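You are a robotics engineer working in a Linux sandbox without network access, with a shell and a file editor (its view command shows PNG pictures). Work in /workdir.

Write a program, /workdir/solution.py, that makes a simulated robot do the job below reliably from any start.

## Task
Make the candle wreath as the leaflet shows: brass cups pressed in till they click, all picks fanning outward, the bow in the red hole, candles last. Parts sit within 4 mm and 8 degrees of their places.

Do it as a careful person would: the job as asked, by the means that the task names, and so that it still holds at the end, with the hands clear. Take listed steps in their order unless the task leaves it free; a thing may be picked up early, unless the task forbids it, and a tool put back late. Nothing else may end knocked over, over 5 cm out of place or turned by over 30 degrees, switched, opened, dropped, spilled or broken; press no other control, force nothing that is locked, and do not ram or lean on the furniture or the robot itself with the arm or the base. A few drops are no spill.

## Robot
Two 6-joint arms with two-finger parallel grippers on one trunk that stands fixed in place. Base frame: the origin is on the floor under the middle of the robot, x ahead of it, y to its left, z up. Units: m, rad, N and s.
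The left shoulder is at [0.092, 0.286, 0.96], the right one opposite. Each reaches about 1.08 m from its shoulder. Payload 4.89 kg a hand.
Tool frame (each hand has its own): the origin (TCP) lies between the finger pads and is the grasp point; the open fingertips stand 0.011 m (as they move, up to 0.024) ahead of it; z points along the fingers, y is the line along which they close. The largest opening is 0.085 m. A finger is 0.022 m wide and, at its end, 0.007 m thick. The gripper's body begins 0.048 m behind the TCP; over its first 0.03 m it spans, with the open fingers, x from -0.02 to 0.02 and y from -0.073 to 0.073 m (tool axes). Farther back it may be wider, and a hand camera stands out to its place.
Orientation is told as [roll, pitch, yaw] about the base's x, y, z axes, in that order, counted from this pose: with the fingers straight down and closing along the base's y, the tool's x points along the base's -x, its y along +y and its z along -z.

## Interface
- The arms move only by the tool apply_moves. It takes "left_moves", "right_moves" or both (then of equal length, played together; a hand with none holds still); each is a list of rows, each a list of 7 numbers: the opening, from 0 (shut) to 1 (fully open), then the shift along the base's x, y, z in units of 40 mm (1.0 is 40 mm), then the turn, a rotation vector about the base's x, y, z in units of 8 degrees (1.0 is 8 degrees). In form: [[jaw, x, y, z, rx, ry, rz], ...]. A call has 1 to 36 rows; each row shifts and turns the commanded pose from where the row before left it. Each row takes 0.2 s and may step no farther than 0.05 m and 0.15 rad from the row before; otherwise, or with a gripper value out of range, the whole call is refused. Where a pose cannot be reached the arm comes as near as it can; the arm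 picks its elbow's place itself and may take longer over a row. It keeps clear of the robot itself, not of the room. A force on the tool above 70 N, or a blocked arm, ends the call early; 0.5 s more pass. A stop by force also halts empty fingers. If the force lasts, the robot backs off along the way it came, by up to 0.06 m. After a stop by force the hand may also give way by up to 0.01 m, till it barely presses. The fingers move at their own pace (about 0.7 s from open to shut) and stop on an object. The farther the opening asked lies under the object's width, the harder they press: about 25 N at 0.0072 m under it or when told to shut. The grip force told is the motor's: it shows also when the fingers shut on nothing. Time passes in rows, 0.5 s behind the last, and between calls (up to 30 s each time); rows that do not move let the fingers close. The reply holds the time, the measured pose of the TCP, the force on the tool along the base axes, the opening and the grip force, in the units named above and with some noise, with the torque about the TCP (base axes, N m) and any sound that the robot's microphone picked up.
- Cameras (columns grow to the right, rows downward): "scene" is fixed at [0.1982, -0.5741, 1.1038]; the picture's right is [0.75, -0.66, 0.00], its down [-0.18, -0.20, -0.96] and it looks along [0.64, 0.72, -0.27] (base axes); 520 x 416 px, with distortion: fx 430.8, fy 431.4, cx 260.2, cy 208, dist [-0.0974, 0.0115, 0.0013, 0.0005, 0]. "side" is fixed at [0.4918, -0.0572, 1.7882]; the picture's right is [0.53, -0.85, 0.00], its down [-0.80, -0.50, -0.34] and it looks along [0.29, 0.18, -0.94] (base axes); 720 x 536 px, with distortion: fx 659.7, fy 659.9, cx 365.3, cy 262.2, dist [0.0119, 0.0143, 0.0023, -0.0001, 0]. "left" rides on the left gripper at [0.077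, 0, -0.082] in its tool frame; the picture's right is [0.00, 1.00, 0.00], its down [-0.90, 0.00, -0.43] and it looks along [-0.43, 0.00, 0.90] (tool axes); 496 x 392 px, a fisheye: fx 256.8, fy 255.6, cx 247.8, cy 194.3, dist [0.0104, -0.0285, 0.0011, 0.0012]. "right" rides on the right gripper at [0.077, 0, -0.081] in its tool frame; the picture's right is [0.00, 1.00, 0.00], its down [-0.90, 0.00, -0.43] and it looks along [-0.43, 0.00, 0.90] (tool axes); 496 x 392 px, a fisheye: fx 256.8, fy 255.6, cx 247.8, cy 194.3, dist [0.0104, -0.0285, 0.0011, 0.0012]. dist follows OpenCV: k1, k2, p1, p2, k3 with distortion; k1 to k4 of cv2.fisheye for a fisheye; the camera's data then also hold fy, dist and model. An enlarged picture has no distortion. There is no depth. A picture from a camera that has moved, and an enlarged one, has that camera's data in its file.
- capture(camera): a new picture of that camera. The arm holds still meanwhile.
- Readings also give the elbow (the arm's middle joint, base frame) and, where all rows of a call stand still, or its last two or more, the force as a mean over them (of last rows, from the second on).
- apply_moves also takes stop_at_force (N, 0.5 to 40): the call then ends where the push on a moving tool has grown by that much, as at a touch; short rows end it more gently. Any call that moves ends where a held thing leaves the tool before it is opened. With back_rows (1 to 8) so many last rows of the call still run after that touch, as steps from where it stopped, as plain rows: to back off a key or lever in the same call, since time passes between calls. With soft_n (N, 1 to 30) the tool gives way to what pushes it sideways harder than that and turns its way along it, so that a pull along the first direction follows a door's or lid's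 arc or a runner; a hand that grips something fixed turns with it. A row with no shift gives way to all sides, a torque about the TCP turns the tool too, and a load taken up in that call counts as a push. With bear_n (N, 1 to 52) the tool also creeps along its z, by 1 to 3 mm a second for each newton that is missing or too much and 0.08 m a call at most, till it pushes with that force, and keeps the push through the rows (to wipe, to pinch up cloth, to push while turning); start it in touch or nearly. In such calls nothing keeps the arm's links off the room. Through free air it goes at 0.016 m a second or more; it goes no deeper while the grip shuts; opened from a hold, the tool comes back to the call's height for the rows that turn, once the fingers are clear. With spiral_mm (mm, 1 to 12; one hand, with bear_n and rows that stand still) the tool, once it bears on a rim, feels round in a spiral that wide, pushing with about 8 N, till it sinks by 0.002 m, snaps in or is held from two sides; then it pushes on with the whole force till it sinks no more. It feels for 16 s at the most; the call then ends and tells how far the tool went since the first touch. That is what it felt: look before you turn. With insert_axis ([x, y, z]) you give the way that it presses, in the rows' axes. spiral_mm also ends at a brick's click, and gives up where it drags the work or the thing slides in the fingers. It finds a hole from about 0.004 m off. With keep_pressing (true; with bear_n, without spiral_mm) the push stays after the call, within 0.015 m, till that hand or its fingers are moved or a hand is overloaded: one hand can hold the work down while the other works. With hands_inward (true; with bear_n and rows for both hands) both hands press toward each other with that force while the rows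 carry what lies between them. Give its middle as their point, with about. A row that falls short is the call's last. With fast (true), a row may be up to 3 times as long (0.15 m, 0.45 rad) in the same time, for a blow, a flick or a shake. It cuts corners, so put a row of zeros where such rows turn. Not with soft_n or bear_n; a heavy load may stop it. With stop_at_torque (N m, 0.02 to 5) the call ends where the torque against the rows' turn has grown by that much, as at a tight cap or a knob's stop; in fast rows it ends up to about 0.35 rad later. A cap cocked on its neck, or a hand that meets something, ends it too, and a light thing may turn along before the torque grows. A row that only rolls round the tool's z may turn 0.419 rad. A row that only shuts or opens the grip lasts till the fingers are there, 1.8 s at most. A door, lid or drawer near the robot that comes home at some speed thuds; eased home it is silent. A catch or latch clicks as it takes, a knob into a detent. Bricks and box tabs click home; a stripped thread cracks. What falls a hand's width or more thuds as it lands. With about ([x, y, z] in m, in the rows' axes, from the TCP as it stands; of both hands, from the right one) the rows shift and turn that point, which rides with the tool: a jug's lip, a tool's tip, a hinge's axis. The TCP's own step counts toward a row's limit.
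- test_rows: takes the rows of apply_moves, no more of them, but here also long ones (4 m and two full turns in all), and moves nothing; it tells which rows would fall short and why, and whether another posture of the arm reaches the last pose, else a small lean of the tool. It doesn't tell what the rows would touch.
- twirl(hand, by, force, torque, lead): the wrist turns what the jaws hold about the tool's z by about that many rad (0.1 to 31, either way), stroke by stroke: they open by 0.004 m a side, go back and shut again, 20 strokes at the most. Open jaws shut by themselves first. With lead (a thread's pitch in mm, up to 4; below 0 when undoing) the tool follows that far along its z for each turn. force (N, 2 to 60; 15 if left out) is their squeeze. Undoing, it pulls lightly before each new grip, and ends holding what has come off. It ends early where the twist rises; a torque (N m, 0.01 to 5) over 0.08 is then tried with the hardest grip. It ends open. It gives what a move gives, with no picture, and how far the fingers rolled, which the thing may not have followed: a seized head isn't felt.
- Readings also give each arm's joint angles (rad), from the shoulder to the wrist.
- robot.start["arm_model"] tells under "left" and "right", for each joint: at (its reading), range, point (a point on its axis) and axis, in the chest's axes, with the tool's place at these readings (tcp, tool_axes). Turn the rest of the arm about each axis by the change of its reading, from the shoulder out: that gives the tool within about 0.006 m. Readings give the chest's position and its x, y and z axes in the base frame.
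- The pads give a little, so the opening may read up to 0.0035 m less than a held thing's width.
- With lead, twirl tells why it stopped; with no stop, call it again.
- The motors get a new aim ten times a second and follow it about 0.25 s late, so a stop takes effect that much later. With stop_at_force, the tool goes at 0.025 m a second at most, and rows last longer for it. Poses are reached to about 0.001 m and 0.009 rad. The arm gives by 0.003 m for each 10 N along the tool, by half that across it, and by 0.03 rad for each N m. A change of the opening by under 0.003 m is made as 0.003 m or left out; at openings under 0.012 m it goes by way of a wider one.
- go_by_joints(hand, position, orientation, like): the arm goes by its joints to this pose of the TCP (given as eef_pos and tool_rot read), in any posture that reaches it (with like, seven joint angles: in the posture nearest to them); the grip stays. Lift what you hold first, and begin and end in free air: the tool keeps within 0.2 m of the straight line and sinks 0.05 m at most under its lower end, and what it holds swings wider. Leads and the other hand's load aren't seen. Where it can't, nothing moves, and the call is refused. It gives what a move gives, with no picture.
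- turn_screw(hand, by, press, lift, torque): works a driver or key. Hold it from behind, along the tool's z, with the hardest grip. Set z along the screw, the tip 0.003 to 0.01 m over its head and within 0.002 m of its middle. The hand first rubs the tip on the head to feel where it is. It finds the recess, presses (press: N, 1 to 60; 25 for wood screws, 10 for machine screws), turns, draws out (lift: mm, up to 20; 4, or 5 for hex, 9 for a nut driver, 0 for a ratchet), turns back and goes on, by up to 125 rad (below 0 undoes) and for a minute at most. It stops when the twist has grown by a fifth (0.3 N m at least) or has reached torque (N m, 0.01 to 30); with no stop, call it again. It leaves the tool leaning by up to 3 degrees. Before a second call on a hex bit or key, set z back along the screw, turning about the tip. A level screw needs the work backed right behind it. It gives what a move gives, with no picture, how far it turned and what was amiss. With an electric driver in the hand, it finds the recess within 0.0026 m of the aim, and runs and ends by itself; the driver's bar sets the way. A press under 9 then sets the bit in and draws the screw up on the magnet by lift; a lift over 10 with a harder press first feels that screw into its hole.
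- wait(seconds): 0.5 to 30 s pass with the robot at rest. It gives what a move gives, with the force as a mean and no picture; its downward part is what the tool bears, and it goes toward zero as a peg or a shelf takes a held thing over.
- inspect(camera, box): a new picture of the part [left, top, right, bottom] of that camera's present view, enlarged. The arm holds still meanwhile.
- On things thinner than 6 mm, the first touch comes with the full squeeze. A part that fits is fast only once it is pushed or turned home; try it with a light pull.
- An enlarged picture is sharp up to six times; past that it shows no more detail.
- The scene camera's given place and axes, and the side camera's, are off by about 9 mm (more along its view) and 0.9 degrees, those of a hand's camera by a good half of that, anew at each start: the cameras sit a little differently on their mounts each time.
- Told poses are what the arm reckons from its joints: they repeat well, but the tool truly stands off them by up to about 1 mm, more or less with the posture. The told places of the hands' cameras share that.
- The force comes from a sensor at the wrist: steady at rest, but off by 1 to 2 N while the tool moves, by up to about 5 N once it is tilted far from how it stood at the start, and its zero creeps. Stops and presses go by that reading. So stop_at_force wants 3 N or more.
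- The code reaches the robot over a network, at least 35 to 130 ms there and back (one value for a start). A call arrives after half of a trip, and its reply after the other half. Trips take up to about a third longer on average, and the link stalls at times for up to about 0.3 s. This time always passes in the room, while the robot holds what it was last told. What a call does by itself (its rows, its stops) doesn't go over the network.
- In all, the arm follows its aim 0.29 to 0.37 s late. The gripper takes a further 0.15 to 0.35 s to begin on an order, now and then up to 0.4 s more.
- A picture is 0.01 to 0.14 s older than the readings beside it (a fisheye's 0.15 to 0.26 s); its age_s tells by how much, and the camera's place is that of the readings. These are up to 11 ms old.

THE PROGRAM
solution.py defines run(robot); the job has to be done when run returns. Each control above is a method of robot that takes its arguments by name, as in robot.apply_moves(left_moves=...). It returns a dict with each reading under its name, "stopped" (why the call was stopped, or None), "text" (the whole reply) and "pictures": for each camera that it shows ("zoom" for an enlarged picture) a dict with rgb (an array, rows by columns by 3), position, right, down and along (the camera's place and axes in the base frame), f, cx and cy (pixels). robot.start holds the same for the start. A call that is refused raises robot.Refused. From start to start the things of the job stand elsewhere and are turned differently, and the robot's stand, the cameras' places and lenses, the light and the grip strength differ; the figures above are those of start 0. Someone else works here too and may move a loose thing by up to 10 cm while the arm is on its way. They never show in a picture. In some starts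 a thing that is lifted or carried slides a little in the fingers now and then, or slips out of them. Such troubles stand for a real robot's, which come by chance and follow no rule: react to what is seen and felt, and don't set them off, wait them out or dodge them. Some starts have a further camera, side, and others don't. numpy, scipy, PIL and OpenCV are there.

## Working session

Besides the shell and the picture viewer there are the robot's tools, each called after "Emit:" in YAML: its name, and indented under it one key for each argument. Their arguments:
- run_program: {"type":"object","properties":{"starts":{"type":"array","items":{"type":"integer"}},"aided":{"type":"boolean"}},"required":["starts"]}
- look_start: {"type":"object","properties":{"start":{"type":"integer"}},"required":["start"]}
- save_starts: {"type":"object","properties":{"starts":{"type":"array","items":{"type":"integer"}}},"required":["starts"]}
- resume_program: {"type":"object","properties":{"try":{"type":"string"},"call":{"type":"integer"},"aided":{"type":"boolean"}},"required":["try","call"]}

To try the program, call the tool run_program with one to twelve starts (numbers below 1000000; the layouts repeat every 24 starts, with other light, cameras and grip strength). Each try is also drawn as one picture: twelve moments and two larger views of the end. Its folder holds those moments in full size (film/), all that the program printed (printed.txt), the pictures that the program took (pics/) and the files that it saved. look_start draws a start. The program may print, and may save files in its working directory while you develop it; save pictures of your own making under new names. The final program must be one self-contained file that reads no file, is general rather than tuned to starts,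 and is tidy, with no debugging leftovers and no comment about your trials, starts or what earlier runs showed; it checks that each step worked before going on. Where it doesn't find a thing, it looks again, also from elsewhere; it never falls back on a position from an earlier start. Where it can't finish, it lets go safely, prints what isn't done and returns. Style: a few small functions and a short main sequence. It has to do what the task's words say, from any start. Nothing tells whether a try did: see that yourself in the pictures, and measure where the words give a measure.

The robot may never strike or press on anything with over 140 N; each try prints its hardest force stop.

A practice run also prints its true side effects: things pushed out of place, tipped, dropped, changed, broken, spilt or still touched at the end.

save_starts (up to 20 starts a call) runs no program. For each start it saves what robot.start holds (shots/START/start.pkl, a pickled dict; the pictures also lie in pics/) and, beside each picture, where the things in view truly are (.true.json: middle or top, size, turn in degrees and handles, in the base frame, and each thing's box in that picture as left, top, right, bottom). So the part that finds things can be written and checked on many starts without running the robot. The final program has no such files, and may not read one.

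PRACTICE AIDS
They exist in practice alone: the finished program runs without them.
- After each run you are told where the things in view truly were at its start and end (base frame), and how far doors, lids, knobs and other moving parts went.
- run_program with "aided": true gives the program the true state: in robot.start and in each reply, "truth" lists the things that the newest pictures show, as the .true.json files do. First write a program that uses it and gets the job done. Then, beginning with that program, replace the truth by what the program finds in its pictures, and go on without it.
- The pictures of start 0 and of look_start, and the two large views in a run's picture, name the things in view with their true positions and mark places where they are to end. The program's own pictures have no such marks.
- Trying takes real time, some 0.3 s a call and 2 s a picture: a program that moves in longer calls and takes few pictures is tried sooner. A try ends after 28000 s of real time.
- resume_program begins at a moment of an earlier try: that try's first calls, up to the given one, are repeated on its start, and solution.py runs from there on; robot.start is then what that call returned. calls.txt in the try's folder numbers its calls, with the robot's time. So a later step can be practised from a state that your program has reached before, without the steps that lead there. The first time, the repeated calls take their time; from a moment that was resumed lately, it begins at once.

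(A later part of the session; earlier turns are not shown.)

```bash
cd /workdir && cat src/b_vision.py
```

```text
# ---------------------------------------------------------------- pictures

# Colours as logarithms of red/green, blue/green and green, each taken against the board's wood.
SHADES = {
    "red": [(0.7, 0.18, -1.0), (1.0, 0.25, -1.4)],
    "teal": [(-0.52, 0.22, -0.3), (-0.8, 0.23, -0.2)],
    "green": [(-0.33, -0.22, -0.3), (-0.6, -0.48, -0.1)],
    "white": [(-0.15, 0.24, 0.1), (-0.07, 0.13, -0.2), (-0.2, 0.18, -0.4)],
    "brass": [(0.14, -0.55, 0.0), (0.17, -0.9, -0.5)],
    "collar": [(-0.32, -0.03, -1.2)],
    "wood": [(0.0, 0.0, 0.0), (0.07, -0.13, -0.4), (0.04, -0.08, -1.0)],
    "ring": [(0.13, 0.12, -0.8)],
    "table": [(-0.42, 0.55, -0.3), (-0.45, 0.6, -1.0)],
    "floor": [(0.5, -0.45, -0.8)],
    "hand": [(-0.12, 0.2, -1.5)],
}


def camera_axes(pic):
    return np.stack([pic["right"], pic["down"], pic["along"]], axis=1)


def remount(pic, error):
    """The picture with its camera shifted and turned by a mounting error."""
    axes = camera_axes(pic)
    right, down, along = (axes @ Rotation.from_rotvec(error[3:]).as_matrix()).T
    return dict(pic, position=pic["position"] + axes @ error[:3], right=right, down=down,
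                along=along)


def project(pic, points):
    local = (np.asarray(points) - pic["position"]) @ camera_axes(pic)
    scale = 1 / local[..., 2]
    if pic.get("model") == "fisheye":
        off_axis = np.hypot(local[..., 0], local[..., 1]) + 1e-12
        angle = np.arctan2(off_axis, local[..., 2])
        scale = angle * np.polyval([*pic["dist"][::-1], 1], angle ** 2) / off_axis
    focal = [pic["f"], pic.get("fy", pic["f"])]
    return local[..., :2] * scale[..., None] * focal + [pic["cx"], pic["cy"]]


def fisheye_rays(pic, pixels):
    flat = (pixels - [pic["cx"], pic["cy"]]) / [pic["f"], pic["fy"]]
    angle = bent = np.linalg.norm(flat, axis=1) + 1e-9
    for _ in range(8):
        angle = bent / np.polyval([*pic["dist"][::-1], 1], angle ** 2)
    return np.c_[flat * (np.sin(angle) / bent)[:, None], np.cos(angle)] @ camera_axes(pic).T


def sample(pic, layer, points):
    """A layer of the picture at rows of points in the room; zero outside the picture."""
    pixels = project(pic, points).astype(np.float32)
    rows = pixels.reshape(len(pixels), -1, 2)
    values = [cv2.remap(layer, rows[i:i + 30000], None, cv2.INTER_LINEAR)
              for i in range(0, len(rows), 30000)]
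    return np.concatenate(values).reshape(pixels.shape[:-1] + layer.shape[2:])


def colour_layers(rgb, wood):
    """For each shade, how likely each pixel is to have it."""
    log = np.log((cv2.GaussianBlur(rgb.astype(np.float32), (0, 0), 0.7) + 6) / (wood + 6))
    red, green, blue = log.astype(np.float32).transpose(2, 0, 1)
    off = np.array([np.min([(red - green - r) ** 2 + (blue - green - b) ** 2
                            + 0.04 * (green - g) ** 2 for r, b, g in shades], axis=0)
                    for shades in SHADES.values()])
    likely = np.exp((off.min(axis=0) - off) / 0.012)
    return dict(zip(SHADES, likely / likely.sum(axis=0)))


def edge_layer(rgb, blur):
    """Edge strength (0 to 1) and direction, with the angle doubled so that the sign drops out."""
    smooth = cv2.GaussianBlur(np.log(rgb.astype(np.float32) + 15), (0, 0), blur)
    down, across = np.gradient(smooth, axis=(0, 1))
    edge = ((across + 1j * down) ** 2).sum(axis=2)
    edge /= abs(edge) + (0.06 / blur) ** 2
    return np.dstack([edge.real, edge.imag]).astype(np.float32)


# ---------------------------------------------------------------- the ring

def dark_spots(pic):
    """Where the rays through small dark spots meet a level one metre under the camera."""
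    grey = np.log(pic["rgb"].max(axis=2).astype(np.float32) + 20)
    dip = np.max([cv2.GaussianBlur(grey, (0, 0), 1.8 * size) - cv2.GaussianBlur(grey, (0, 0), size)
                  for size in (1.2, 1.8, 2.7, 4)], axis=0)
    rows, columns = np.nonzero((dip == cv2.dilate(dip, np.ones((7, 7)))) & (dip > 0.12))
    rays = fisheye_rays(pic, np.c_[columns, rows][np.argsort(-dip[rows, columns])[:150]])
    rays = rays[rays[:, 2] < -0.3]
    return (rays[:, 0] + 1j * rays[:, 1]) / -rays[:, 2]


def spot_ring(pic):
    """A first guess at the ring from the best circle of 16 dark spots, or None."""
    spots, steps = dark_spots(pic), np.exp(2j * np.pi * np.arange(16) / 16)
    best, fit = 9, None
    for spot in spots:
        spokes = (spots - spot) / (steps[3] - 1)
        spokes = spokes[(abs(spokes) > RING_RADIUS / 0.7) & (abs(spokes) < RING_RADIUS / 0.12)]
        for spoke in spokes:
            misses = abs((spot + spoke * (steps - 1))[:, None] - spots) / abs(spoke)
            score = np.exp(-(misses.min(axis=1) / 0.08) ** 2).sum()
            if score > best:
                hit = misses.min(axis=1) < 0.1
                best, fit = score, np.polyfit(steps[hit], spots[misses.argmin(axis=1)[hit]], 1)
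    if fit is None:
        return None
    spoke, middle = fit
    middle = pic["position"] + RING_RADIUS / abs(spoke) * np.array([middle.real, middle.imag, -1])
    return np.r_[middle, np.degrees(np.angle(spoke))]


def red_hole(pics, ring):
    """The number of the red hole: the one that has the three yellow ones where the cups go."""
    marks = holes(ring)[:, None] + 0.0095 * circle(16)
    red, green, _ = sum(np.median(sample(pic, pic["rgb"], marks), axis=1) for pic in pics).T
    return np.argmax(red - 2 * green + sum(np.roll(green, -hole) for hole in LEAFLET[0][1]) / 3)


def hole_middle(pic, guess, reach):
    """The middle of a hole's round rim near the guess, or None."""
    grey = cv2.GaussianBlur(pic["rgb"].max(axis=2).astype(np.float32), (0, 0), 0.7)
    rim, radii = circle(32), np.arange(0.004, 0.007, 0.0001)
    places = (guess + square(reach, 41))[:, None]
    contrast = sample(pic, grey, places + 0.0067 * rim) - sample(pic, grey, places + 0.0043 * rim)
    middle = places[contrast.mean(axis=1).argmax(), 0]
    for _ in range(2):
        spokes = sample(pic, grey, middle + radii[:, None] * rim[:, None])
        rise = np.gradient(spokes, axis=1).clip(0) ** 4 + 1e-9
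        edge = rise @ radii / rise.sum(axis=1)
        fit = np.linalg.lstsq(rim + UP, edge, rcond=None)[0]
        middle = middle + fit * [1, 1, 0]
    is_round = np.std(edge - (rim + UP) @ fit) < 0.0003 and abs(fit[2] - 0.0055) < 0.0006
    return middle if is_round else None


def fit_ring(pics, ring):
    """The ring and the camera's mounting error that suit the holes in all pictures, or None."""
    def misfit(state, seen):
        offs = [project(remount(pic, state[4:]), holes(state)[numbers]) - pixels
                for pic, numbers, pixels in seen]
        return np.r_[np.concatenate(offs).ravel(), state[4:7] / 0.003, state[7:] / 0.008]

    state = np.r_[ring, np.zeros(6)]
    for reach in (0.017, 0.003):
        seen = []
        for pic in pics:
            view = remount(pic, state[4:])
            middles = [hole_middle(view, hole, reach) for hole in holes(state)]
            numbers = [i for i, middle in enumerate(middles) if middle is not None]
            if len(numbers) > 3:
                seen.append((pic, numbers, project(view, [middles[i] for i in numbers])))
        if len(seen) < 3:
            return None
        state = least_squares(misfit, state, args=(seen,), loss="soft_l1", f_scale=0.5,
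                              x_scale="jac").x
    return (state[:4], state[4:]) if np.median(abs(misfit(state, seen))) < 1 else None


# ---------------------------------------------------------------- the parts

def colour_share(pics, colour, points):
    """For each row of points, the share of those in sight that have the colour."""
    have = sum(sample(pic, pic[colour], points) for pic in pics).mean(axis=-1)
    in_sight = sum(sample(pic, pic["clear"], points) for pic in pics).mean(axis=-1)
    return have / (in_sight + 0.1 * len(pics) ** 0.5)


def trace(pic, outline, feet, axis):
    """An outline's points for each place of the foot, and its direction in the picture there."""
    axis = np.broadcast_to(axis, feet.shape)
    across = unit(np.cross(axis, feet + 0.02 * axis - pic["position"]))
    frames = np.stack([across, np.cross(across, axis), axis], axis=1)
    points = feet[:, None, None] + mm(outline) @ frames[:, None]
    along = np.gradient(project(pic, points) @ [1, 1j], axis=-1)
    return points, along / abs(along)


def outline_score(pic, outline, feet, axis):
    """How well the picture's edges run along an outline, for each place of the foot."""
    points, along = trace(pic, outline, feet, axis)
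    return -(sample(pic, pic["edges"], points) @ [1, 1j] / along ** 2).real.mean(axis=(1, 2))


def ends_score(pic, shape, feet, axes):
    """How well the part's colour stops at its ends, for each place of its foot and its axis."""
    layer = cv2.GaussianBlur(sum(pic[colour] for colour in shape.end_colours), (0, 0), 2.5)
    slope = 6 * np.dstack(np.gradient(layer))
    points, along = trace(pic, shape.ends, feet, axes)
    return -(sample(pic, slope, points) @ [1j, 1] / along).imag.mean(axis=(1, 2))


def candidates(pics, kind, feet):
    """The likeliest places for a kind of part, by its colour, its outline and its spray."""
    shape = SHAPES[kind]
    scores = colour_share(pics, shape.colour, feet[:, None] + mm(shape.core))
    feet, scores = feet[scores > 0.45], scores[scores > 0.45]
    if not len(feet):
        return []
    in_sight = [sample(pic, pic["clear"], feet[:, None] + mm(shape.core)).mean(axis=1)
                for pic in pics]
    scores = scores * sum(weight * outline_score(pic, shape.outline, feet, UP)
                          for pic, weight in zip(pics, in_sight)) / (sum(in_sight) + 0.3)
    yaws = np.zeros(len(feet))
    if shape.spray:
        def share(points, yaw):
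            return colour_share(pics, shape.colour, feet[:, None] + mm(points) @ turn(yaw).T)
        fans = np.array([share(shape.spray, yaw) - share(shape.gaps, yaw)
                         for yaw in range(0, 360, 5)])
        yaws, scores = 5.0 * fans.argmax(axis=0), scores * fans.max(axis=0).clip(0)
    return [Part(kind, feet[i], yaws[i], score=scores[i]) for i in np.flatnonzero(scores > 0.1)]


def find_parts(pics, ring, wanted):
    """The best matches outside the ring for the wanted kinds, no two of them in one place."""
    cells = grid(np.arange(-0.2, LEAFLET_BEHIND, 0.003), np.arange(-0.46, 0.46, 0.003), [0])
    cells = ring[:3] + cells[np.linalg.norm(cells, axis=1) > 0.14] @ turn(ring[3] + 180).T
    matches = [part for kind in set(wanted)
               for part in candidates(pics, kind, cells + UP * (RACK_TOP - mm(SHAPES[kind].socket)))]
    found = []
    for part in sorted(matches, key=lambda part: -part.score):
        if (sum(other.kind == part.kind for other in found) < wanted.count(part.kind)
                and all(np.linalg.norm((part.at - other.at)[:2]) > 0.04 for other in found)):
            found.append(part)
    return found


def spray_yaw(pic, part):
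    """The yaw that centres the part's spray, or None if no spray shows."""
    (height, skew), yaw = part.shape.leaves, part.yaw
    points = grid(np.linspace(30, 70, 20), np.linspace(-28, 28, 57), [height])
    for _ in range(4):
        places = replace(part, yaw=yaw).point(points)
        x, y, _ = points[sample(pic, pic[part.shape.colour], places[None])[0] > 0.5].T
        if len(x) < 0.15 * len(points):
            return None
        yaw += np.degrees(x @ y / (x @ x))
    return yaw - skew


def locate(pic, part):
    """The part with its foot where a close-up shows it, at the same height, or None."""
    at, axis = part.at, part.axes[:, 2]
    for reach in (0.01, 0.0012):
        feet = at + square(reach, 27)
        at, score = peak(feet, outline_score(pic, part.shape.outline, feet, axis))
    colour = sample(pic, pic[part.shape.colour], (at + mm(part.shape.core) @ part.axes.T)[None])
    return replace(part, at=at, score=score) if score > 0.5 and colour.mean() > 0.3 else None


def shift_in_hand(pic, shape, foot, axes, pad_axis):
    """The foot and axes of a held part, which may have sunk or, by its bead, swung in the pads."""
    swings = [np.linspace(-12, 60, 73), range(-9, 10)] if shape.bulk is PICK.bulk else [[0], [0]]
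    trials = grid(np.linspace(-20, 4, 25), *swings)

    def moved(trials):
        swing, roll = (Rotation.from_rotvec(angles[:, None] * axis, degrees=True) for angles, axis
                       in zip(trials.T[1:], (pad_axis, np.cross(pad_axis, axes[:, 2]))))
        swung = (swing * roll).as_matrix() @ axes
        return foot + mm((axes - swung)[..., 2] * shape.pivot + trials[:, :1] * UP), swung

    feet, swung = moved(trials)
    scores = ends_score(pic, shape, feet, swung[..., 2])
    best, score = peak(trials, scores - 0.01 * abs(trials / [2, 8, 3]).sum(axis=1))
    (new_foot,), (new_axes,) = moved(best[None])
    tip_shift = np.linalg.norm(new_foot - foot - mm(shape.peg) * (new_axes - axes)[:, 2])
    return (new_foot, new_axes) if score > 0.25 and tip_shift > 0.003 else (foot, axes)


# ---------------------------------------------------------------- a fallen part

def colour_hulls(pics, colour, cells, ring, others):
    """For each cell, how far all views agree that it has the colour, and that or the foliage's.
    Views that have other parts in line with it, or the room behind it, do not count."""
    total, balls = 0, balls_of(others)
    for pic in pics:
        free = pic["clear"].copy()
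        sizes = pic["f"] * (balls[:, 3] + 0.003) / cdist(balls[:, :3], [pic["position"]])[:, 0]
        for pixel, size in zip(project(pic, balls[:, :3]).clip(-999, 9999), sizes):
            cv2.circle(free, [int(value) for value in pixel], int(size), 0.0, -1)
        shares = np.dstack([pic[colour], sum(pic[shade] for shade in {colour, *FOLIAGE})])
        layers = np.dstack([np.log(shares / 0.15 + 1), np.ones_like(free)]) * free[..., None]
        rays = cells - pic["position"]
        behind = cells[..., 0] + rays[..., 0] / rays[..., 2] * (ring[2] - cells[..., 2])
        total += sample(pic, layers, cells) * (abs(behind - ring[0]) < 0.21)[..., None]
    return 0.15 * np.expm1(total[..., :2] / (total[..., 2:] + 0.5))


def climb(score, places, turns, rng):
    """The best pose that many starting poses lead to by ever smaller random steps."""
    for spread in np.geomspace(1, 0.05, 22):
        steps = spread * rng.normal(size=(20 * len(places), 6))
        steps[::20] = 0
        steps[1::10] = rng.uniform(-15, 15, (len(steps) // 10, 1)) * np.eye(6)[5]
        places = places.repeat(20, axis=0) + 0.003 * steps[:, :3]
        turns = turns.repeat(20, axis=0) @ Rotation.from_rotvec(0.2 * steps[:, 3:]).as_matrix()
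        scores = score(places, turns).reshape(-1, 20)
        best = 20 * np.arange(len(scores)) + scores.argmax(axis=1)
        best = best[np.argsort(-scores.max(axis=1))[:int(0.8 * len(best)) + 1]]
        places, turns = places[best], turns[best]
    return places[0], turns[0], scores.max()


def find_loose(pics, kind, around, reach, ring, others):
    """The best match for a part that may lie in any way near a point, or None."""
    shape, rng = SHAPES[kind], np.random.default_rng(0)
    corner = np.r_[around[:2] - reach, ring[2] - 0.036]
    size = (np.array([2 * reach, 2 * reach, 0.15]) / 0.002).astype(int)
    cells = corner + 0.002 * np.moveaxis(np.indices(size), 0, -1)
    hulls = colour_hulls(pics, shape.colour, cells, ring, others)
    middle, balls = mm(shape.core.mean(axis=0)), np.array(shape.bulk)
    shell = (balls[:, None, :3] + (balls[:, None, 3:] + 9) * [*np.eye(3), *-np.eye(3)])
    shell = shell[(cdist(shell.reshape(-1, 3), balls[:, :3]) - balls[:, 3] > 8.5)
                  .all(axis=1).reshape(-1, 6)]
    body = [*shape.spray, (0, 0, -10), (0, 0, -4), (0, 0, 1)] if shape.spray else balls[:, :3]

    def colours(places, turns):
        def share(points, hull):
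            points = places[:, None] + (mm(points) - middle) @ turns.transpose(0, 2, 1)
            index = ((points - corner) / 0.002 + 0.5).astype(int).clip(0, size - 1)
            return hulls[(*index.T, hull)].mean(axis=0)
        return (np.sqrt(share(shape.core, 0) * share(body, 1))
                * (1 - 1.5 * share(shell, 0)).clip(0) * (1 + 0.1 * turns[:, 2, 2]))

    def colours_and_edges(places, turns):
        sight = [sample(pic, pic["clear"], places[None])[0] for pic in pics]
        edges = sum(weight * outline_score(pic, shape.outline + shape.base, places - turns @ middle,
                                           turns[..., 2]) for pic, weight in zip(pics, sight))
        return np.sqrt(colours(places, turns)) * (edges / (sum(sight) + 0.5)).clip(0)

    cells = cells[hulls[..., 0] > 0.4]
    if not len(cells):
        return None
    places, turns = rng.choice(cells, 200000), Rotation.random(200000, rng).as_matrix()
    best = np.argsort(-colours(places, turns))[:400]
    place, axes, score = climb(colours_and_edges, places[best], turns[best], rng)
    if not shape.spray:
        axes = turn(np.degrees(np.arctan2(axes[1, 2], axes[0, 2])), -slant_of(axes))
    return Part(kind, place - axes @ middle, angles_of(axes)[0], lie=axes, score=score)
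```

```bash
cd /workdir && cat src/c_arm.py src/d_plan.py
```

```text
# ---------------------------------------------------------------- an arm and its camera

class Arm:
    """Poses are x, y, z of the TCP and the yaw, tilt and roll of the tool."""

    def __init__(self, robot, name):
        self.robot, self.name, self.side = robot, name, 1 if name == "left" else -1
        self.shoulder = np.add(robot.start["arm_model"][name]["point"][0],
                               robot.start["chest position"])
        self.clicks = 0
        self.read(robot.start)
        self.aim, self.goal = self.pose.copy(), self.pose.copy()
        self.start_place, self.start_axes = self.place, self.axes
        self.opening, self.parked = FULL_OPEN, False
        self.ring, self.wood, self.mount = None, None, np.zeros(6)

    def read(self, reply):
        roll, pitch, yaw = np.degrees(reply[self.name + "_tool_rot"])
        self.place = np.array(reply[self.name + "_eef_pos"])
        self.axes = tool_axes(yaw, -pitch, roll)
        self.pose = self.pose_of(self.place, self.axes)
        self.width = reply[self.name + "_gripper_width"]
        self.clicks += "snap" in reply["text"]

    def bearing(self, place, axes=tool_axes(0)):
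        """The way the arm points to reach a pose."""
        x, y, _ = place - 0.242 * axes[:, 2] - self.shoulder
        return np.degrees(np.arctan2(y, x) + self.side * np.arcsin(min(1, 0.134 / np.hypot(x, y))))

    def forearm_end(self, place, axes):
        """Where the forearm ends at a pose, the axis of the joint there, and the arm's stretch."""
        ahead, left, _ = turn(round(self.bearing(place, axes))).T
        end = place - 0.242 * axes[:, 2] - 0.1 * unit(np.cross(axes[:, 2], left))
        return end, self.side * left, np.hypot(*np.array([ahead, UP]) @ (end - self.shoulder))

    def pose_of(self, place, axes):
        yaw, tilt, roll = angles_of(axes * [-1, 1, -1])
        bearing = self.bearing(place, axes)
        return np.r_[place, bearing + wrap(yaw - bearing), tilt, roll]

    def rows_to(self, pose, step):
        change = pose - self.aim
        count = int(max(np.linalg.norm(change[:3]) / step, np.linalg.norm(change[3:]) / 7)) + 1
        turns = [turn(*angles[3:]) for angles in np.linspace(self.aim, pose, count + 1)]
        self.aim = pose.copy()
        return [[*(change[:3] / count / 0.04),
                 *Rotation.from_matrix(new @ old.T).as_rotvec(degrees=True) / 8]
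                for old, new in zip(turns, turns[1:])]

    def go(self, *poses, opening=None, step=0.04, rest=1, **options):
        """Moves through poses, or places with the tool turned as it is; returns the last reply."""
        self.opening = self.opening if opening is None else opening
        self.parked, rows = False, []
        for pose in poses:
            self.goal = np.r_[pose, self.goal[len(pose):]]
            rows += self.rows_to(self.goal, step)
        rows = [[self.opening / FULL_OPEN, *map(float, row)] for row in rows + [[0] * 6] * rest]
        for first in range(0, len(rows), 36):
            options[self.name + "_moves"] = rows[first:first + 36]
            reply = self.robot.apply_moves(**options)
            self.read(reply)
            if reply["stopped"] or "out of reach" in reply["text"] or "bear_n" in options:
                self.aim, self.goal = self.pose.copy(), self.pose.copy()
                return reply
        if poses and rest:
            lag = self.pose - self.aim
            self.aim += lag if np.linalg.norm(lag[:3]) > 0.002 else lag / 2
        return reply

    def travel(self, *poses, **options):
        """A move through free air."""
        stopped = self.go(*poses, **options)["stopped"]
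        if stopped:
            raise Trouble(f"the {self.name} arm was stopped: {stopped}")

    def park(self):
        if not self.parked:
            self.travel([0.5, 0.48 * self.side, 1.03, 0, 0, 0])
        self.parked = True

    def face(self, point, yaw, tilt, distance):
        """Points the camera at a point, tilting more if that is needed to reach; True if done."""
        for tilt in range(tilt, 45, 4):
            axes = tool_axes(yaw, tilt)
            place = point - axes @ (distance * np.array([-0.33, 0, 0.94]) + [0.077, 0, -0.082])
            if self.ring is not None:
                place[2] = max(place[2], self.ring[2] + TRAVEL + 0.02)
            if self.forearm_end(place, axes)[2] < 0.8:
                self.travel([*place, yaw, tilt, 0])
                return True
        return False

    def picture(self, point=None, half=85):
        """The camera's whole view, or so many pixels round a point enlarged."""
        if point is None:
            pic = self.robot.capture(camera=self.name)["pictures"][self.name]
        else:
            as_at_start = self.start_place + self.start_axes @ self.axes.T @ (point - self.place)
            whole = self.robot.start["pictures"][self.name]
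            size = np.array(whole["rgb"].shape[1::-1]) - 1
            middle = project(whole, as_at_start).clip(0, size)
            box = np.r_[(middle - half).clip(0), (middle + half).clip(0, size)]
            pic = self.robot.inspect(camera=self.name, box=[int(edge) for edge in box])
            pic = pic["pictures"]["zoom"]
        pic = remount(pic, self.mount)
        if self.wood is not None:
            pic.update(colour_layers(pic["rgb"], self.wood))
            pic["clear"] = 1 - pic["hand"]
            pic["edges"] = edge_layer(pic["rgb"], 0.9 if point is None else 1.3)
        return pic


# ---------------------------------------------------------------- choosing a grip

@dataclass
class Bench:
    arms: list
    parts: list = ()
    racks: list = ()        # balls

    @property
    def ring(self):
        return self.arms[0].ring

    def others(self, part):
        return [other for other in self.parts if other is not part]

    def obstacles(self, part):
        """Balls for all that the hand has to keep off while it handles the part."""
        ring = np.c_[self.ring[:3] + RING_RADIUS * circle(32) - 0.02 * UP, np.full(32, 0.02)]
        return np.vstack([ring, *self.racks, balls_of(self.others(part))])

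    def clear_for(self, arm):
        self.arms[arm is self.arms[0]].park()


def rack_balls(parts, level):
    """Balls along the racks, which join the parts that stand close together."""
    return [(*place, level + RACK_TOP - 0.012, 0.012)
            for one, other in itertools.combinations_with_replacement(parts, 2)
            if np.linalg.norm((one.at - other.at)[:2]) < 0.086
            for place in np.linspace(one.at[:2], other.at[:2], 1 if one is other else 6)]


def opening_for(part):
    return (part.shape.width + 13) / 1000


@functools.cache
def hand_balls(opening):
    """Balls for the fingers, the gripper's body, the camera and the wrist, in the tool's frame."""
    finger = [(7, 24), (13, 15), (14, 6), (15, -3), (17, -13), (31, -25), (36, -36)]
    points = mirrored(*[(x, 500 * opening + y, z) for back, z in finger for x in (-11, 0, 11)
                        for y in np.linspace(0, back, 2 + back // 12) if x or y in (0, back)])
    points += [(x, y, z) for x in (-20, 20) for y in range(-66, 67, 12) for z in (-48, -64)]
    points += [(77 + 0.9 * a + 0.43 * back, y, -82 + 0.43 * a - 0.9 * back)
               for a in (-24, 0, 24) for y in (-24, 0, 24) for back in (-3, 28)]
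    return mm([(*point, 0) for point in points] + beads(40, -115, -160, -205) + beads(55, -250))


def clearance(places, radii, obstacles):
    """The least gap between balls that come down from above and the obstacles."""
    above = (places[:, 2] - radii)[:, None] - obstacles[:, 2] - obstacles[:, 3]
    ball, other = np.nonzero(above < 0.01)
    beside = np.hypot(*(places[ball, :2] - obstacles[other, :2]).T) - obstacles[other, 3]
    above = above[ball, other] + radii[ball]
    gaps = np.hypot(beside.clip(0), above.clip(0)) + np.maximum(beside, above).clip(max=0)
    return (gaps - radii[ball]).min(initial=np.inf)


def pose_cost(arm, pose, part, obstacles):
    """Grows as a pose at a part nears the arm's limits or obstacles; over 100 if it meets them."""
    place, (yaw, tilt, roll) = pose[:3], pose[3:]
    if abs(tilt) > 61 or abs(roll) > 16:
        return np.inf
    axes, hand = tool_axes(yaw, tilt, roll), hand_balls(opening_for(part))
    twist, stretch = yaw - arm.bearing(place, axes), arm.forearm_end(place + 0.08 * UP, axes)[2]
    end, joint, _ = arm.forearm_end(place, axes)
    places = np.vstack([place + hand[:, :3] @ axes.T, end + np.outer([0, 0.06, 0.12], joint)])
    radii, balls, on_axis = np.r_[hand[:, 3], [0.055] * 3], part.balls, part.shape.on_axis
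    floor = min(arm.ring[2] - RING_HEIGHT, (balls[:, 2] - balls[:, 3])[on_axis].min() + 0.003)
    if stretch > 0.805 or abs(twist) > 160 or (places[:, 2] - radii).min() < floor + 0.001:
        return np.inf
    gap = min(clearance(places, radii, obstacles),
              arm.ring[0] + LEAFLET_BEHIND + 0.02 - (places[:, 0] + radii / 2).max())
    least = (cdist(places, balls[:, :3]) - balls[:, 3] - radii[:, None])[:, ~on_axis].min(initial=gap)
    return (60 * max(0, stretch - 0.76) + (max(0, 0.008 - least) / 0.004) ** 2 + 100 * (gap < 0)
            + (twist / 160) ** 2 + 12 * max(0, -arm.side * place[1]) + ((tilt - 10) / 30) ** 2)


def grips(part, into_ring):
    """The tool's place and axes for each way to grip the part, with a cost for odd ones.
    On its way into the ring a pick's peg has to be in sight and the bow's knot square."""
    shape, yaws, tilts = part.shape, range(0, 360, 15), (0, 10, 15, 20, 25, 30, 35)
    if part.loose:
        tilts = range(0, 56, 5) if into_ring and shape.spray else range(-170, 171, 10)
    if into_ring and shape.spray:
        yaws = [180] if part.kind == "bow" else range(-60, 61, 10)
    heights, lifts = (shape.grips, (0, 3, 6, 9)) if part.loose else (shape.grips[:1], [0])
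    for yaw, tilt, height, lift in itertools.product(yaws, tilts, heights, lifts):
        tool = tool_axes(yaw, tilt)
        pads = [-5 if part.kind == "bow" else 0, 0, height + abs(tool[2]) @ [11, 0, 12]]
        odd = np.sin(np.radians(yaw)) ** 2 * bool(shape.spray) + lift / 3
        yield part.point(pads - 12 * tool[:, 2]) + mm(lift) * UP, part.axes @ tool, odd


def grasp_of(part, place, axes):
    """The part's foot and axes in the frame of a tool whose pads have squared it."""
    axis = unit(part.axes[:, 2] @ axes * [1, 0, 1])
    across = unit(np.cross(axis, part.axes[:, 0] @ axes))
    return (part.at - place) @ axes * [1, 0, 1], np.c_[np.cross(across, axis), across, axis]


def put_pose(arm, grasp, goal):
    """The tool's pose that has the held part at its goal."""
    axes = goal.axes @ grasp[1].T
    return arm.pose_of(goal.at - axes @ grasp[0], axes)


def best_put(arm, grasp, goals, obstacles, yaw, limit=np.inf):
    """The goal that suits a grasp best, coming from a yaw of the tool, and its cost."""
    best = None
    for goal in goals:
        cost = 20 + slant_of(goal.axes) / 4 if goal.hole is None else 0
        if cost < limit:
            pose = put_pose(arm, grasp, goal)
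            cost += pose_cost(arm, pose, goal, obstacles) + ((pose[3] - yaw) / 120) ** 2
            best, limit = (goal, cost) if cost < limit else (best, limit)
    return best, limit


def seat_of(ring, kind, hole):
    return holes(ring)[hole] + UP * (CUP_FLOOR if kind == "candle" else 0)


def goals_in(ring, kind, hole):
    """Where a part belongs. In the flat-sided holes a pick creeps away from the diagonals, so
    those next to a diagonal start turned a little towards it."""
    outward = ring[3] + 22.5 * hole + (0, 4, 0, -4)[hole % 4]
    return [Part(kind, seat_of(ring, kind, hole), yaw, hole, turn(yaw))
            for yaw in ([outward] if SHAPES[kind].spray else range(0, 360, 20))]


def resting_places(ring, kind, grasp):
    """Ways to set a held part down on the board inside the ring."""
    for yaw, tilt in itertools.product(range(0, 360, 40), range(-60, 61, 12)):
        part = Part(kind, np.zeros(3), lie=tool_axes(yaw, tilt) @ grasp[1])
        x, y, z, radius = part.balls.T
        at = ring[:3] - [x.mean(), y.mean(), RING_HEIGHT + (z - radius).min()]
        yield from (replace(part, at=at + shift) for shift in (0, *(0.025 * circle(4))))


@dataclass
class Plan:
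    cost: float
    arm: Arm
    pose: np.ndarray = None
    goal: Part = None


def plan_move(bench, arms, part, hole, shake=0):
    """The arm and the grip that bring a part to its hole, or else to a resting place from which
    it can be gripped better. Shake brings other grips forward after one has failed."""
    obstacles, rng = bench.obstacles(part), np.random.default_rng(shake)
    best = Plan(np.inf, min(arms, key=lambda arm: -arm.side * part.at[1]))
    for into_ring, arm in itertools.product((True, False), arms):
        if not into_ring and best.cost < 20:
            break
        takes = []
        for place, axes, odd in grips(part, into_ring):
            if axes[2, 2] < -0.5 and abs(axes[2, 1]) < 0.28:
                pose = arm.pose_of(place, axes)
                cost = pose_cost(arm, pose, part, obstacles) + odd + shake * rng.random()
                takes.append((cost, pose, grasp_of(part, place, axes)))
        for cost, pose, grasp in sorted(takes, key=lambda take: take[0])[:150]:
            if cost + (0 if into_ring else 20) < best.cost:
                goals = (goals_in(arm.ring, part.kind, hole) if into_ring
                         else resting_places(arm.ring, part.kind, grasp))
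                goal, rest = best_put(arm, grasp, goals, obstacles, pose[3], best.cost - cost)
                best = Plan(cost + rest, arm, pose, goal) if goal else best
    return best


def choose(bench, kind, free_holes):
    """The part for the first hole that leaves good grips for the other holes too."""
    spare = [part for part in bench.parts if part.kind == kind and part.hole is None]
    costs = {(part, hole): min(plan_move(bench, bench.arms, part, hole).cost, 1000)
             for part in spare for hole in free_holes}
    return min(itertools.permutations(spare),
               key=lambda order: sum(costs[pair] for pair in zip(order, free_holes)))[0]
```

```bash
cd /workdir && cat src/e_act.py src/z_dev.py src/z_drop.py
```

```text
# ---------------------------------------------------------------- looking round

def sight_ring(arm, hover):
    """The ring and the camera's mounting error as seen from round the ring, and the pictures."""
    arm.travel([*hover, 0, 0, 0], opening=FULL_OPEN)
    ring = spot_ring(arm.picture())
    ring = arm.ring if ring is None else ring
    if ring is None:
        return None, []
    pics = [arm.picture(ring[:3], 33 / distance) for yaw, tilt, distance
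            in ((0, 32, 0.25), (-70, 12, 0.27), (0, 0, 0.27), (70, 12, 0.27))
            if arm.face(ring[:3], arm.bearing(ring[:3]) + yaw * arm.side, tilt, distance)]
    return fit_ring(pics, ring), pics


def calibrate(arm):
    """Finds the ring, and by it the camera's mounting and the colour of the board's wood."""
    for x, y, z in ((0.66, 0.05, 1.08), (0.6, 0.15, 1.15), (0.68, -0.05, 1.02), (0.55, 0, 1.05)):
        fit, pics = sight_ring(arm, [x, y * arm.side, z])
        if fit:
            arm.ring, arm.mount = fit
            pics = [remount(pic, arm.mount) for pic in pics]
            arm.ring[3] += 22.5 * red_hole(pics, arm.ring)
            board = arm.ring[:3] - RING_HEIGHT * UP + square(0.028, 15)
            arm.wood = np.median([sample(pic, pic["rgb"], board[None]) for pic in pics], (0, 1, 2))
            return
    raise Trouble("the ring is not in sight")


def follow_ring(bench):
    """Tells whether the ring has been pushed, and if so takes over its new place."""
    bench.clear_for(bench.arms[0])
    found, _ = sight_ring(bench.arms[0], bench.ring[:3] + [-0.14, 0, 0.31])
    x, y, _, bearing = found[0] - bench.ring if found else np.zeros(4)
    bearing = wrap(16 * bearing) / 16
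    if np.hypot(x, y) + RING_RADIUS * np.radians(abs(bearing)) < 0.003:
        return False
    for arm in bench.arms:
        arm.ring += [x, y, 0, bearing]
    for part in bench.parts:
        if part.hole is not None:
            part.at = seat_of(bench.ring, part.kind, part.hole)
    return True


def rack_views(arm, yaw):
    """Pictures of the racks on this arm's side of the ring."""
    pics = [arm.picture() for x, y, tilt in ((0, 0.2, 0), (0, 0.34, 0), (0.1, 0.3, 10),
                                             (-0.06, 0.27, -15))
            if arm.face(arm.ring[:3] + [x, y * arm.side, 0], yaw * arm.side, tilt, 0.3)]
    arm.park()
    return pics


def survey(bench, wanted):
    """Finds the wanted parts in their racks, and searches the board for any that are not there."""
    for yaw in (0, 35):
        for arm in bench.arms:
            arm.park()
        pics = [pic for arm in bench.arms for pic in rack_views(arm, yaw)]
        bench.parts = find_parts(pics, bench.ring, wanted)
        if len(bench.parts) == len(wanted):
            break
    bench.racks = rack_balls(bench.parts, bench.ring[2])
    for kind in (Counter(wanted) - Counter(part.kind for part in bench.parts)).elements():
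        bench.parts.append(search(bench, Part(kind, bench.ring[:3])))


def look_round(bench, arm, part, point, close):
    """The best match for a loose part in views from all sides of a point, or None."""
    bench.clear_for(arm)
    point = np.r_[point[:2], arm.ring[2] - 0.01]
    arm.opening = FULL_OPEN
    pics = [arm.picture(point if close else None) for yaw, tilt
            in ((-130, 5), (-65, 15), (0, -10), (0, 25), (65, 15), (130, 5))
            if arm.face(point, arm.bearing(point) + yaw, tilt, 0.25)]
    found = len(pics) > 2 and find_loose(pics, part.kind, point, 0.07 if close else 0.16,
                                         arm.ring, bench.others(part))
    return found if found and found.score > (0.22 if close else 0.18) else None


def search(bench, part):
    """Finds a part that is not where it was: first near that place, then all over the board."""
    best = None
    for point in (part.at, *(bench.ring[:3] + [0, y, 0] for y in (0, 0.27, -0.27))):
        found = look_round(bench, bench.arms[int(point[1] < 0)], part, point, close=False)
        if found and (best is None or found.score > best.score):
            best = found
        if best and best.score > 0.24:
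            break
    if best is None:
        raise Trouble(f"the {part.kind} is nowhere in sight")
    return best


def close_up(arm, part):
    return arm.picture(part.point([15 if part.shape.spray else 0, 0, part.shape.grips[0]]))


def measure(arm, part):
    """A part in a hole as it truly stands, seen from the hand's place or other sides; or None."""
    part = replace(part, at=np.r_[part.at[:2], arm.ring[2] + RACK_TOP - mm(part.shape.socket)]
                   if part.hole is None else seat_of(arm.ring, part.kind, part.hole))
    pic, bearing = close_up(arm, part), arm.bearing(part.at)
    seen = None if part.kind == "bow" else locate(pic, part)
    beside = sorted(wrap(part.yaw + np.array([90, -90, 0, 45, -45]) - bearing), key=abs)
    for yaw in [yaw for yaw in beside if abs(yaw) < 120][:3]:
        if seen is None and arm.face(part.at + 0.02 * UP, bearing + yaw, 15, 0.25):
            seen = locate(close_up(arm, part), part)
    if seen is None or part.hole is not None and np.linalg.norm(seen.at - part.at) > 0.0045:
        return None
    if part.shape.spray:
        foot = seen.at if part.hole is None else (seen.at + 2 * part.at) / 3
        seen.yaw = spray_yaw(pic, replace(part, at=foot))
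    return None if seen.yaw is None else seen


def look_at(bench, plan, part):
    """The part as the plan's arm sees it from close by, or None."""
    if part.loose or plan.pose is None:
        return look_round(bench, plan.arm, part, part.balls[:, :3].mean(axis=0), close=True)
    bench.clear_for(plan.arm)
    plan.arm.travel(over(plan.arm, drawn_back(plan.pose)), opening=opening_for(part))
    return measure(plan.arm, part)


def update(part, seen):
    """Takes over what a look showed; False if it showed nothing."""
    if seen:
        vars(part).update(vars(seen))
    return bool(seen)


# ---------------------------------------------------------------- moving a part

def raised(pose, height):
    return np.r_[pose[:3] + height * UP, pose[3:]]


def drawn_back(pose):
    return np.r_[pose[:3] - 0.04 * tool_axes(*pose[3:])[:, 2], pose[3:]]


def over(arm, pose):
    """The pose at the height at which the empty hand travels."""
    lowest = (hand_balls(FULL_OPEN)[:, :3] @ tool_axes(*pose[3:])[2]).min()
    return raised(pose, arm.ring[2] + TRAVEL - lowest - pose[2])


def lower(arm, distance, force=7):
    """Goes down until the push has grown by the force."""
    arm.go(arm.aim[:3] - distance * UP, step=0.004, rest=0, stop_at_force=force)


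def holds(arm, part):
    return abs(arm.width - mm(part.shape.width)) < 0.0045


def let_go(arm, part):
    arm.go(opening=opening_for(part))
    arm.travel(drawn_back(arm.goal), over(arm, drawn_back(arm.goal)), step=0.02)


def take(arm, part, pose):
    """Grips the part; returns its foot and its axes in the tool's frame, or None."""
    arm.travel(over(arm, drawn_back(pose)), opening=opening_for(part))
    if arm.go(drawn_back(pose), pose, step=0.01, stop_at_force=8)["stopped"]:
        if np.linalg.norm(arm.place - pose[:3]) > 0.006:
            return None
        arm.go(raised(arm.place, 0.001))
    arm.go(opening=0)
    return grasp_of(part, arm.place, arm.axes) if holds(arm, part) else None


def carry(arm, part, pose, obstacles):
    """Lifts the part over all that is on its way and brings it over a pose; True if still held."""
    start, way = arm.goal, np.linspace(arm.place[:2], pose[:2], 20)
    near = obstacles[cdist(obstacles[:, :2], way).min(axis=1) < 0.075]
    top = max((near[:, 2] + near[:, 3]).max(initial=0), arm.ring[2] + 0.03)
    height = top + mm(part.shape.pivot + 45)
    legs = [([raised(start, 0.02), raised(start, max(0.02, height - start[2]))], 0.02),
            ([raised(pose, height - pose[2]), raised(pose, mm(part.shape.peg + 30))], 0.04)]
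    for poses, step in legs:
        stopped = arm.go(*poses, step=step)["stopped"]
        if not holds(arm, part):
            return False
        if stopped:
            raise Trouble(f"the {part.kind} caught on something: {stopped}")
    return True


def look_in_hand(arm, part, grasp):
    """The grasp as it is now."""
    pic = arm.picture(arm.place + 0.05 * arm.axes[:, 2] + 0.02 * arm.axes[:, 0], 120)
    foot, axes = shift_in_hand(pic, part.shape, arm.place + arm.axes @ grasp[0],
                               arm.axes @ grasp[1], arm.axes[:, 1])
    return (foot - arm.place) @ arm.axes, arm.axes.T @ axes


def seat(arm, part, level):
    """With the part lowered onto its hole, tells whether it is home, at this level of the TCP.
    A cup or a candle is felt in if need be, and a cup pressed until it clicks."""
    clicks = arm.clicks
    if not part.shape.spray and arm.place[2] > level + (0.008 if part.kind == "cup" else 0.004):
        arm.go(rest=2, bear_n=12, spiral_mm=4, insert_axis=[0, 0, -1])
    if part.kind != "cup":
        return arm.place[2] < level + 0.005
    for force in (22, 35):
        if arm.clicks == clicks and arm.place[2] < level + 0.009:
            lower(arm, 0.02, force)
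    return arm.clicks > clicks


def insert(arm, part, grasp, goal, obstacles):
    """Lowers the held part into its hole, trying round it if it misses; True once it is home."""
    depth = mm(part.shape.peg + part.shape.socket)
    for nudge in ((0, 0), (3, 0), (-3, 0), (0, 3), (0, -3), (6, 0), (-6, 0)):
        home = put_pose(arm, look_in_hand(arm, part, grasp), goal)
        if pose_cost(arm, home, goal, obstacles) > 110:
            break
        home[:3] += turn(home[3]) @ mm([*nudge, 0])
        arm.go(raised(home, depth + 0.025), raised(home, depth + 0.008), step=0.02)
        if holds(arm, part):
            lower(arm, depth + 0.014)
        if holds(arm, part) and seat(arm, part, home[2]):
            return True
        if not holds(arm, part):
            break
        arm.go(raised(arm.place, 0.015), step=0.01)
    return False


def set_down(arm, part, grasp, obstacles):
    """Brings the held part inside the ring and lowers it onto the board."""
    goals = resting_places(arm.ring, part.kind, grasp)
    goal, _ = best_put(arm, grasp, goals, obstacles, arm.pose[3])
    if goal is None:
        raise Trouble(f"there is no room to set the {part.kind} down")
    if carry(arm, part, put_pose(arm, grasp, goal), obstacles):
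        lower(arm, 0.08, force=6)


def transfer(bench, plan, part):
    """Carries the plan out and lets go. A part that did not reach its hole is noted as loose
    where the hand left it, unless that was at its old place."""
    arm, goal, obstacles = plan.arm, plan.goal, bench.obstacles(part)
    grasp, home = take(arm, part, plan.pose), False
    if grasp and goal.hole is not None:
        if part.hole == goal.hole:
            home = not arm.go(put_pose(arm, grasp, goal), step=0.002, stop_at_force=8)["stopped"]
        elif carry(arm, part, put_pose(arm, grasp, goal), obstacles):
            home = insert(arm, part, grasp, goal, obstacles)
        if not home and holds(arm, part):
            grasp = look_in_hand(arm, part, grasp)
    if grasp and not home and holds(arm, part):
        set_down(arm, part, grasp, obstacles)
    if home:
        update(part, replace(goal, lie=None))
    elif np.linalg.norm((arm.place - plan.pose[:3])[:2]) > 0.01:
        update(part, Part(part.kind, arm.place, lie=np.eye(3)))
    let_go(arm, part)
    return home


def sits_right(part, ring, hole):
    off_yaw = abs(wrap(part.yaw - ring[3] - 22.5 * hole)) if part.shape.spray else 0
    return part.hole == hole and off_yaw < 5.5


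def fit(bench, part, hole):
    """Works on a part until it is seen to sit right in its hole; True if it went astray."""
    astray = False
    for attempt in range(10):
        plan = plan_move(bench, bench.arms, part, hole, attempt // 2)
        arm, seen = plan.arm, update(part, look_at(bench, plan, part))
        if seen and not sits_right(part, arm.ring, hole):
            plan = plan_move(bench, [arm], part, hole, attempt // 2)
            if plan.cost > 170:
                continue
            seen = (update(part, measure(arm, part)) if transfer(bench, plan, part)
                    else not part.loose)
        if not seen:
            astray = True
            if not follow_ring(bench) and not part.clicked:
                update(part, search(bench, part))
        if part.clicked or seen and sits_right(part, arm.ring, hole):
            return astray
    raise Trouble(f"the {part.kind} cannot be fitted")


def do_step(bench, kind, free_holes):
    """Fits a part; if it went astray, sets right what it may have knocked on the way."""
    if fit(bench, choose(bench, kind, free_holes), free_holes[0]):
        for part in [part for part in bench.parts if part.hole is not None and not part.clicked]:
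            fit(bench, part, part.hole)


def withdraw(arm):
    """Sets down what the hand still holds and moves the hand out of the way."""
    if arm.opening == 0:
        if arm.width > 0.005:
            lower(arm, 0.13, force=5)
        arm.go(opening=min(FULL_OPEN, arm.width + 0.015))
    if arm.ring is not None and arm.place[2] < over(arm, arm.pose)[2]:
        arm.go(over(arm, arm.pose), step=0.02)
    arm.park()


def run(robot):
    bench = Bench([Arm(robot, "left"), Arm(robot, "right")])
    steps = [(kind, numbers[i:]) for kind, numbers in LEAFLET for i in range(len(numbers))]
    try:
        for arm in bench.arms:
            bench.clear_for(arm)
            calibrate(arm)
        survey(bench, [kind for kind, _ in steps])
        while steps:
            do_step(bench, *steps[0])
            steps.pop(0)
        print("The wreath is finished.")
    except (Trouble, robot.Refused) as trouble:
        print(f"Stopped: {trouble}. Not done:",
              ", ".join(f"{kind} in hole {numbers[0]}" for kind, numbers in steps))
    for arm in bench.arms:
        withdraw(arm)


# ======== development logging
import pickle, sys, time, traceback
LOG=[];TXT=[];REPLIES=[];RESUME=None
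def _stack():
    f=sys._getframe(2);out=[]
    while f and len(out)<6:
        if f.f_code.co_name not in('go','travel','picture','<listcomp>','w','close_up','lower'):out.append(f.f_code.co_name)
        f=f.f_back
    return out
class Proxy:
    def __init__(s,r):
        s.r=r;s.start=r.start;s.Refused=r.Refused;s.t=0;s.n=0;s.truth=None;s.old=[]
        if RESUME:
            s.old=pickle.load(open('/workdir/runs/%s/replies.pkl'%RESUME[0],'rb'))[:RESUME[1]+1];s.start=s.old[0][1]
        REPLIES.append(('start',s.start))
    def __getattr__(s,name):
        def call(**kw):
            if s.n+1<len(s.old):
                assert s.old[s.n+1][0]==name,(s.n+1,name,s.old[s.n+1][0]);r=s.old[s.n+1][1]
            else:r=getattr(s.r,name)(**kw)
            REPLIES.append((name,dict(r,pictures={k:v for k,v in r['pictures'].items() if name in('capture','inspect')})))
            s.n+=1;s.truth=r.get('truth') or s.truth
            if name=='apply_moves':
                h='left' if 'left_moves' in kw else 'right';s.t=r['t']
                x=[l for l in r['text'].split('\n') if not l.startswith(('left_','right_','chest','t:','stopped in')) and 'joints allow' not in l]
                TXT.append('  %d %s %.0f %s %s %s F%s w%.4f %s %s %s'%(s.n,h[0],r['t'],_stack()[0],r[h+'_eef_pos'],np.degrees(r[h+'_tool_rot']).round(1),r[h+'_contact_force'],r[h+'_gripper_width'],{k:v for k,v in kw.items() if 'moves' not in k} or '',(r['stopped'] or '')[:100],' '.join(x)[:200]))
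                if 'thud' in r['text'] or 'left the' in (r['stopped'] or ''):print(TXT[-1])
            return r
        return call
_pic=Arm.picture
def _picture(self,*a,**k):
    p=_pic(self,*a,**k)
    LOG.append(dict({k:v for k,v in p.items() if k not in SHADES and k not in('clear','edges')},arm=self.name,p=self.place,R=self.axes,tag=(lambda:_stack())()[1:],ringpose=self.ring,woodcol=self.wood,truth=self.robot.truth,t=self.robot.t,n=self.robot.n,cur=dict(CUR),w=self.width))
    TXT.append('  %d PIC %d %s'%(self.robot.n,len(LOG)-1,LOG[-1]['tag'][:2]))
    return p
Arm.picture=_picture
CUR={}
def _short(v):
    if isinstance(v,Part):return '%s(%s y%s t%.0f h%s s%.2f)'%(v.kind,v.at.round(4).tolist(),None if v.yaw is None else round(wrap(v.yaw),1),slant_of(v.axes),v.hole,v.score)
    if isinstance(v,Plan):return 'plan(%s c%.1f %s -> %s)'%(v.arm.name,v.cost,_short(v.pose),_short(v.goal))
    if isinstance(v,np.ndarray):return str(v.round(3).tolist())
    if isinstance(v,(tuple,list)):return '['+' '.join(_short(x) for x in v)+']'
    return str(v)
def _wrap(name):
    f=globals()[name]
    def w(*a,**k):
        t=time.process_time();r=f(*a,**k);TXT.append('%s -> %s (%.1fs)'%(name,_short(r),time.process_time()-t));CUR[name]=_plain(r);return r
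    globals()[name]=w
def _plain(v):
    if isinstance(v,Part):return dict(vars(v))
    if isinstance(v,Plan):return dict(vars(v),arm=v.arm.name,goal=_plain(v.goal))
    if isinstance(v,(tuple,list)):return [_plain(x) for x in v]
    return v
for _n in('fit_ring','find_parts','choose','measure','take','insert','seat','find_loose','fit'):
    if _n in globals():_wrap(_n)
_tr=transfer
def transfer(bench,plan,part):
    TXT.append('TRANSFER '+_short([part,plan]));CUR['plan']=_plain(plan);CUR['part']=_plain(part)
    if part.loose or part.hole is not None:print(plan.arm.robot.n,'again',part.kind,'t%.0f s%.2f c%.0f ->'%(slant_of(part.axes),part.score,plan.cost),plan.goal.hole)
    return _tr(bench,plan,part)
_sh=shift_in_hand
def shift_in_hand(pic,shape,foot,axes,pad):
    f,a=_sh(pic,shape,foot,axes,pad)
    if f is not foot:
        TXT.append('SHIFT %s %s %.0f'%(CUR['part']['kind'],((f-foot)*1e3).round(),slant_of(axes.T@a)));print(len(LOG)-1,TXT[-1])
    return f,a
_lr=look_round
def look_round(bench,arm,part,point,close):
    CUR['look']=dict(kind=part.kind,point=point,close=close,parts=_plain(bench.others(part)),id=arm.robot.n)
    r=_lr(bench,arm,part,point,close);CUR.pop('look');return r
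_run=run
def run(robot):
    try:_run(Proxy(robot))
    except Exception:traceback.print_exc(file=sys.stdout)
    finally:
        pickle.dump(LOG,open('log.pkl','wb'));open('log.txt','w').write('\n'.join(TXT)+'\n');pickle.dump(REPLIES,open('replies.pkl','wb'))
import os
RNG=np.random.default_rng(int.from_bytes(os.urandom(4),'little'))
ODDS={'cup':.3,'bow':.6,'candle':.3};DONE=set()
_c=carry
def carry(arm,part,pose,obstacles):
    if part in DONE or RNG.random()>ODDS.get(part.kind,.25):return _c(arm,part,pose,obstacles)
    DONE.add(part);legs=[0]
    def go(*poses,step=.04):
        legs[0]+=1
        if legs[0]==1:return Arm.go(arm,*poses,step=step)
        rows=[]
        for p in poses:arm.goal=p;rows+=arm.rows_to(p,step)
        k=int(RNG.integers(0,min(len(rows),33)))
        rows=[[0 if i<k else 0.5,*map(float,r)] for i,r in enumerate(rows+[[0]*6]*3)][:k+3]
        r=arm.robot.apply_moves(**{arm.name+'_moves':rows});arm.read(r);arm.aim=arm.pose.copy();arm.goal=arm.pose.copy()
        Arm.go(arm,opening=0.045);print(arm.robot.n,'DROP',part.kind);TXT.append('DROP')
        return Arm.go(arm,opening=0)
    arm.go=go
    try:return _c(arm,part,pose,obstacles)
    finally:del arm.go
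```

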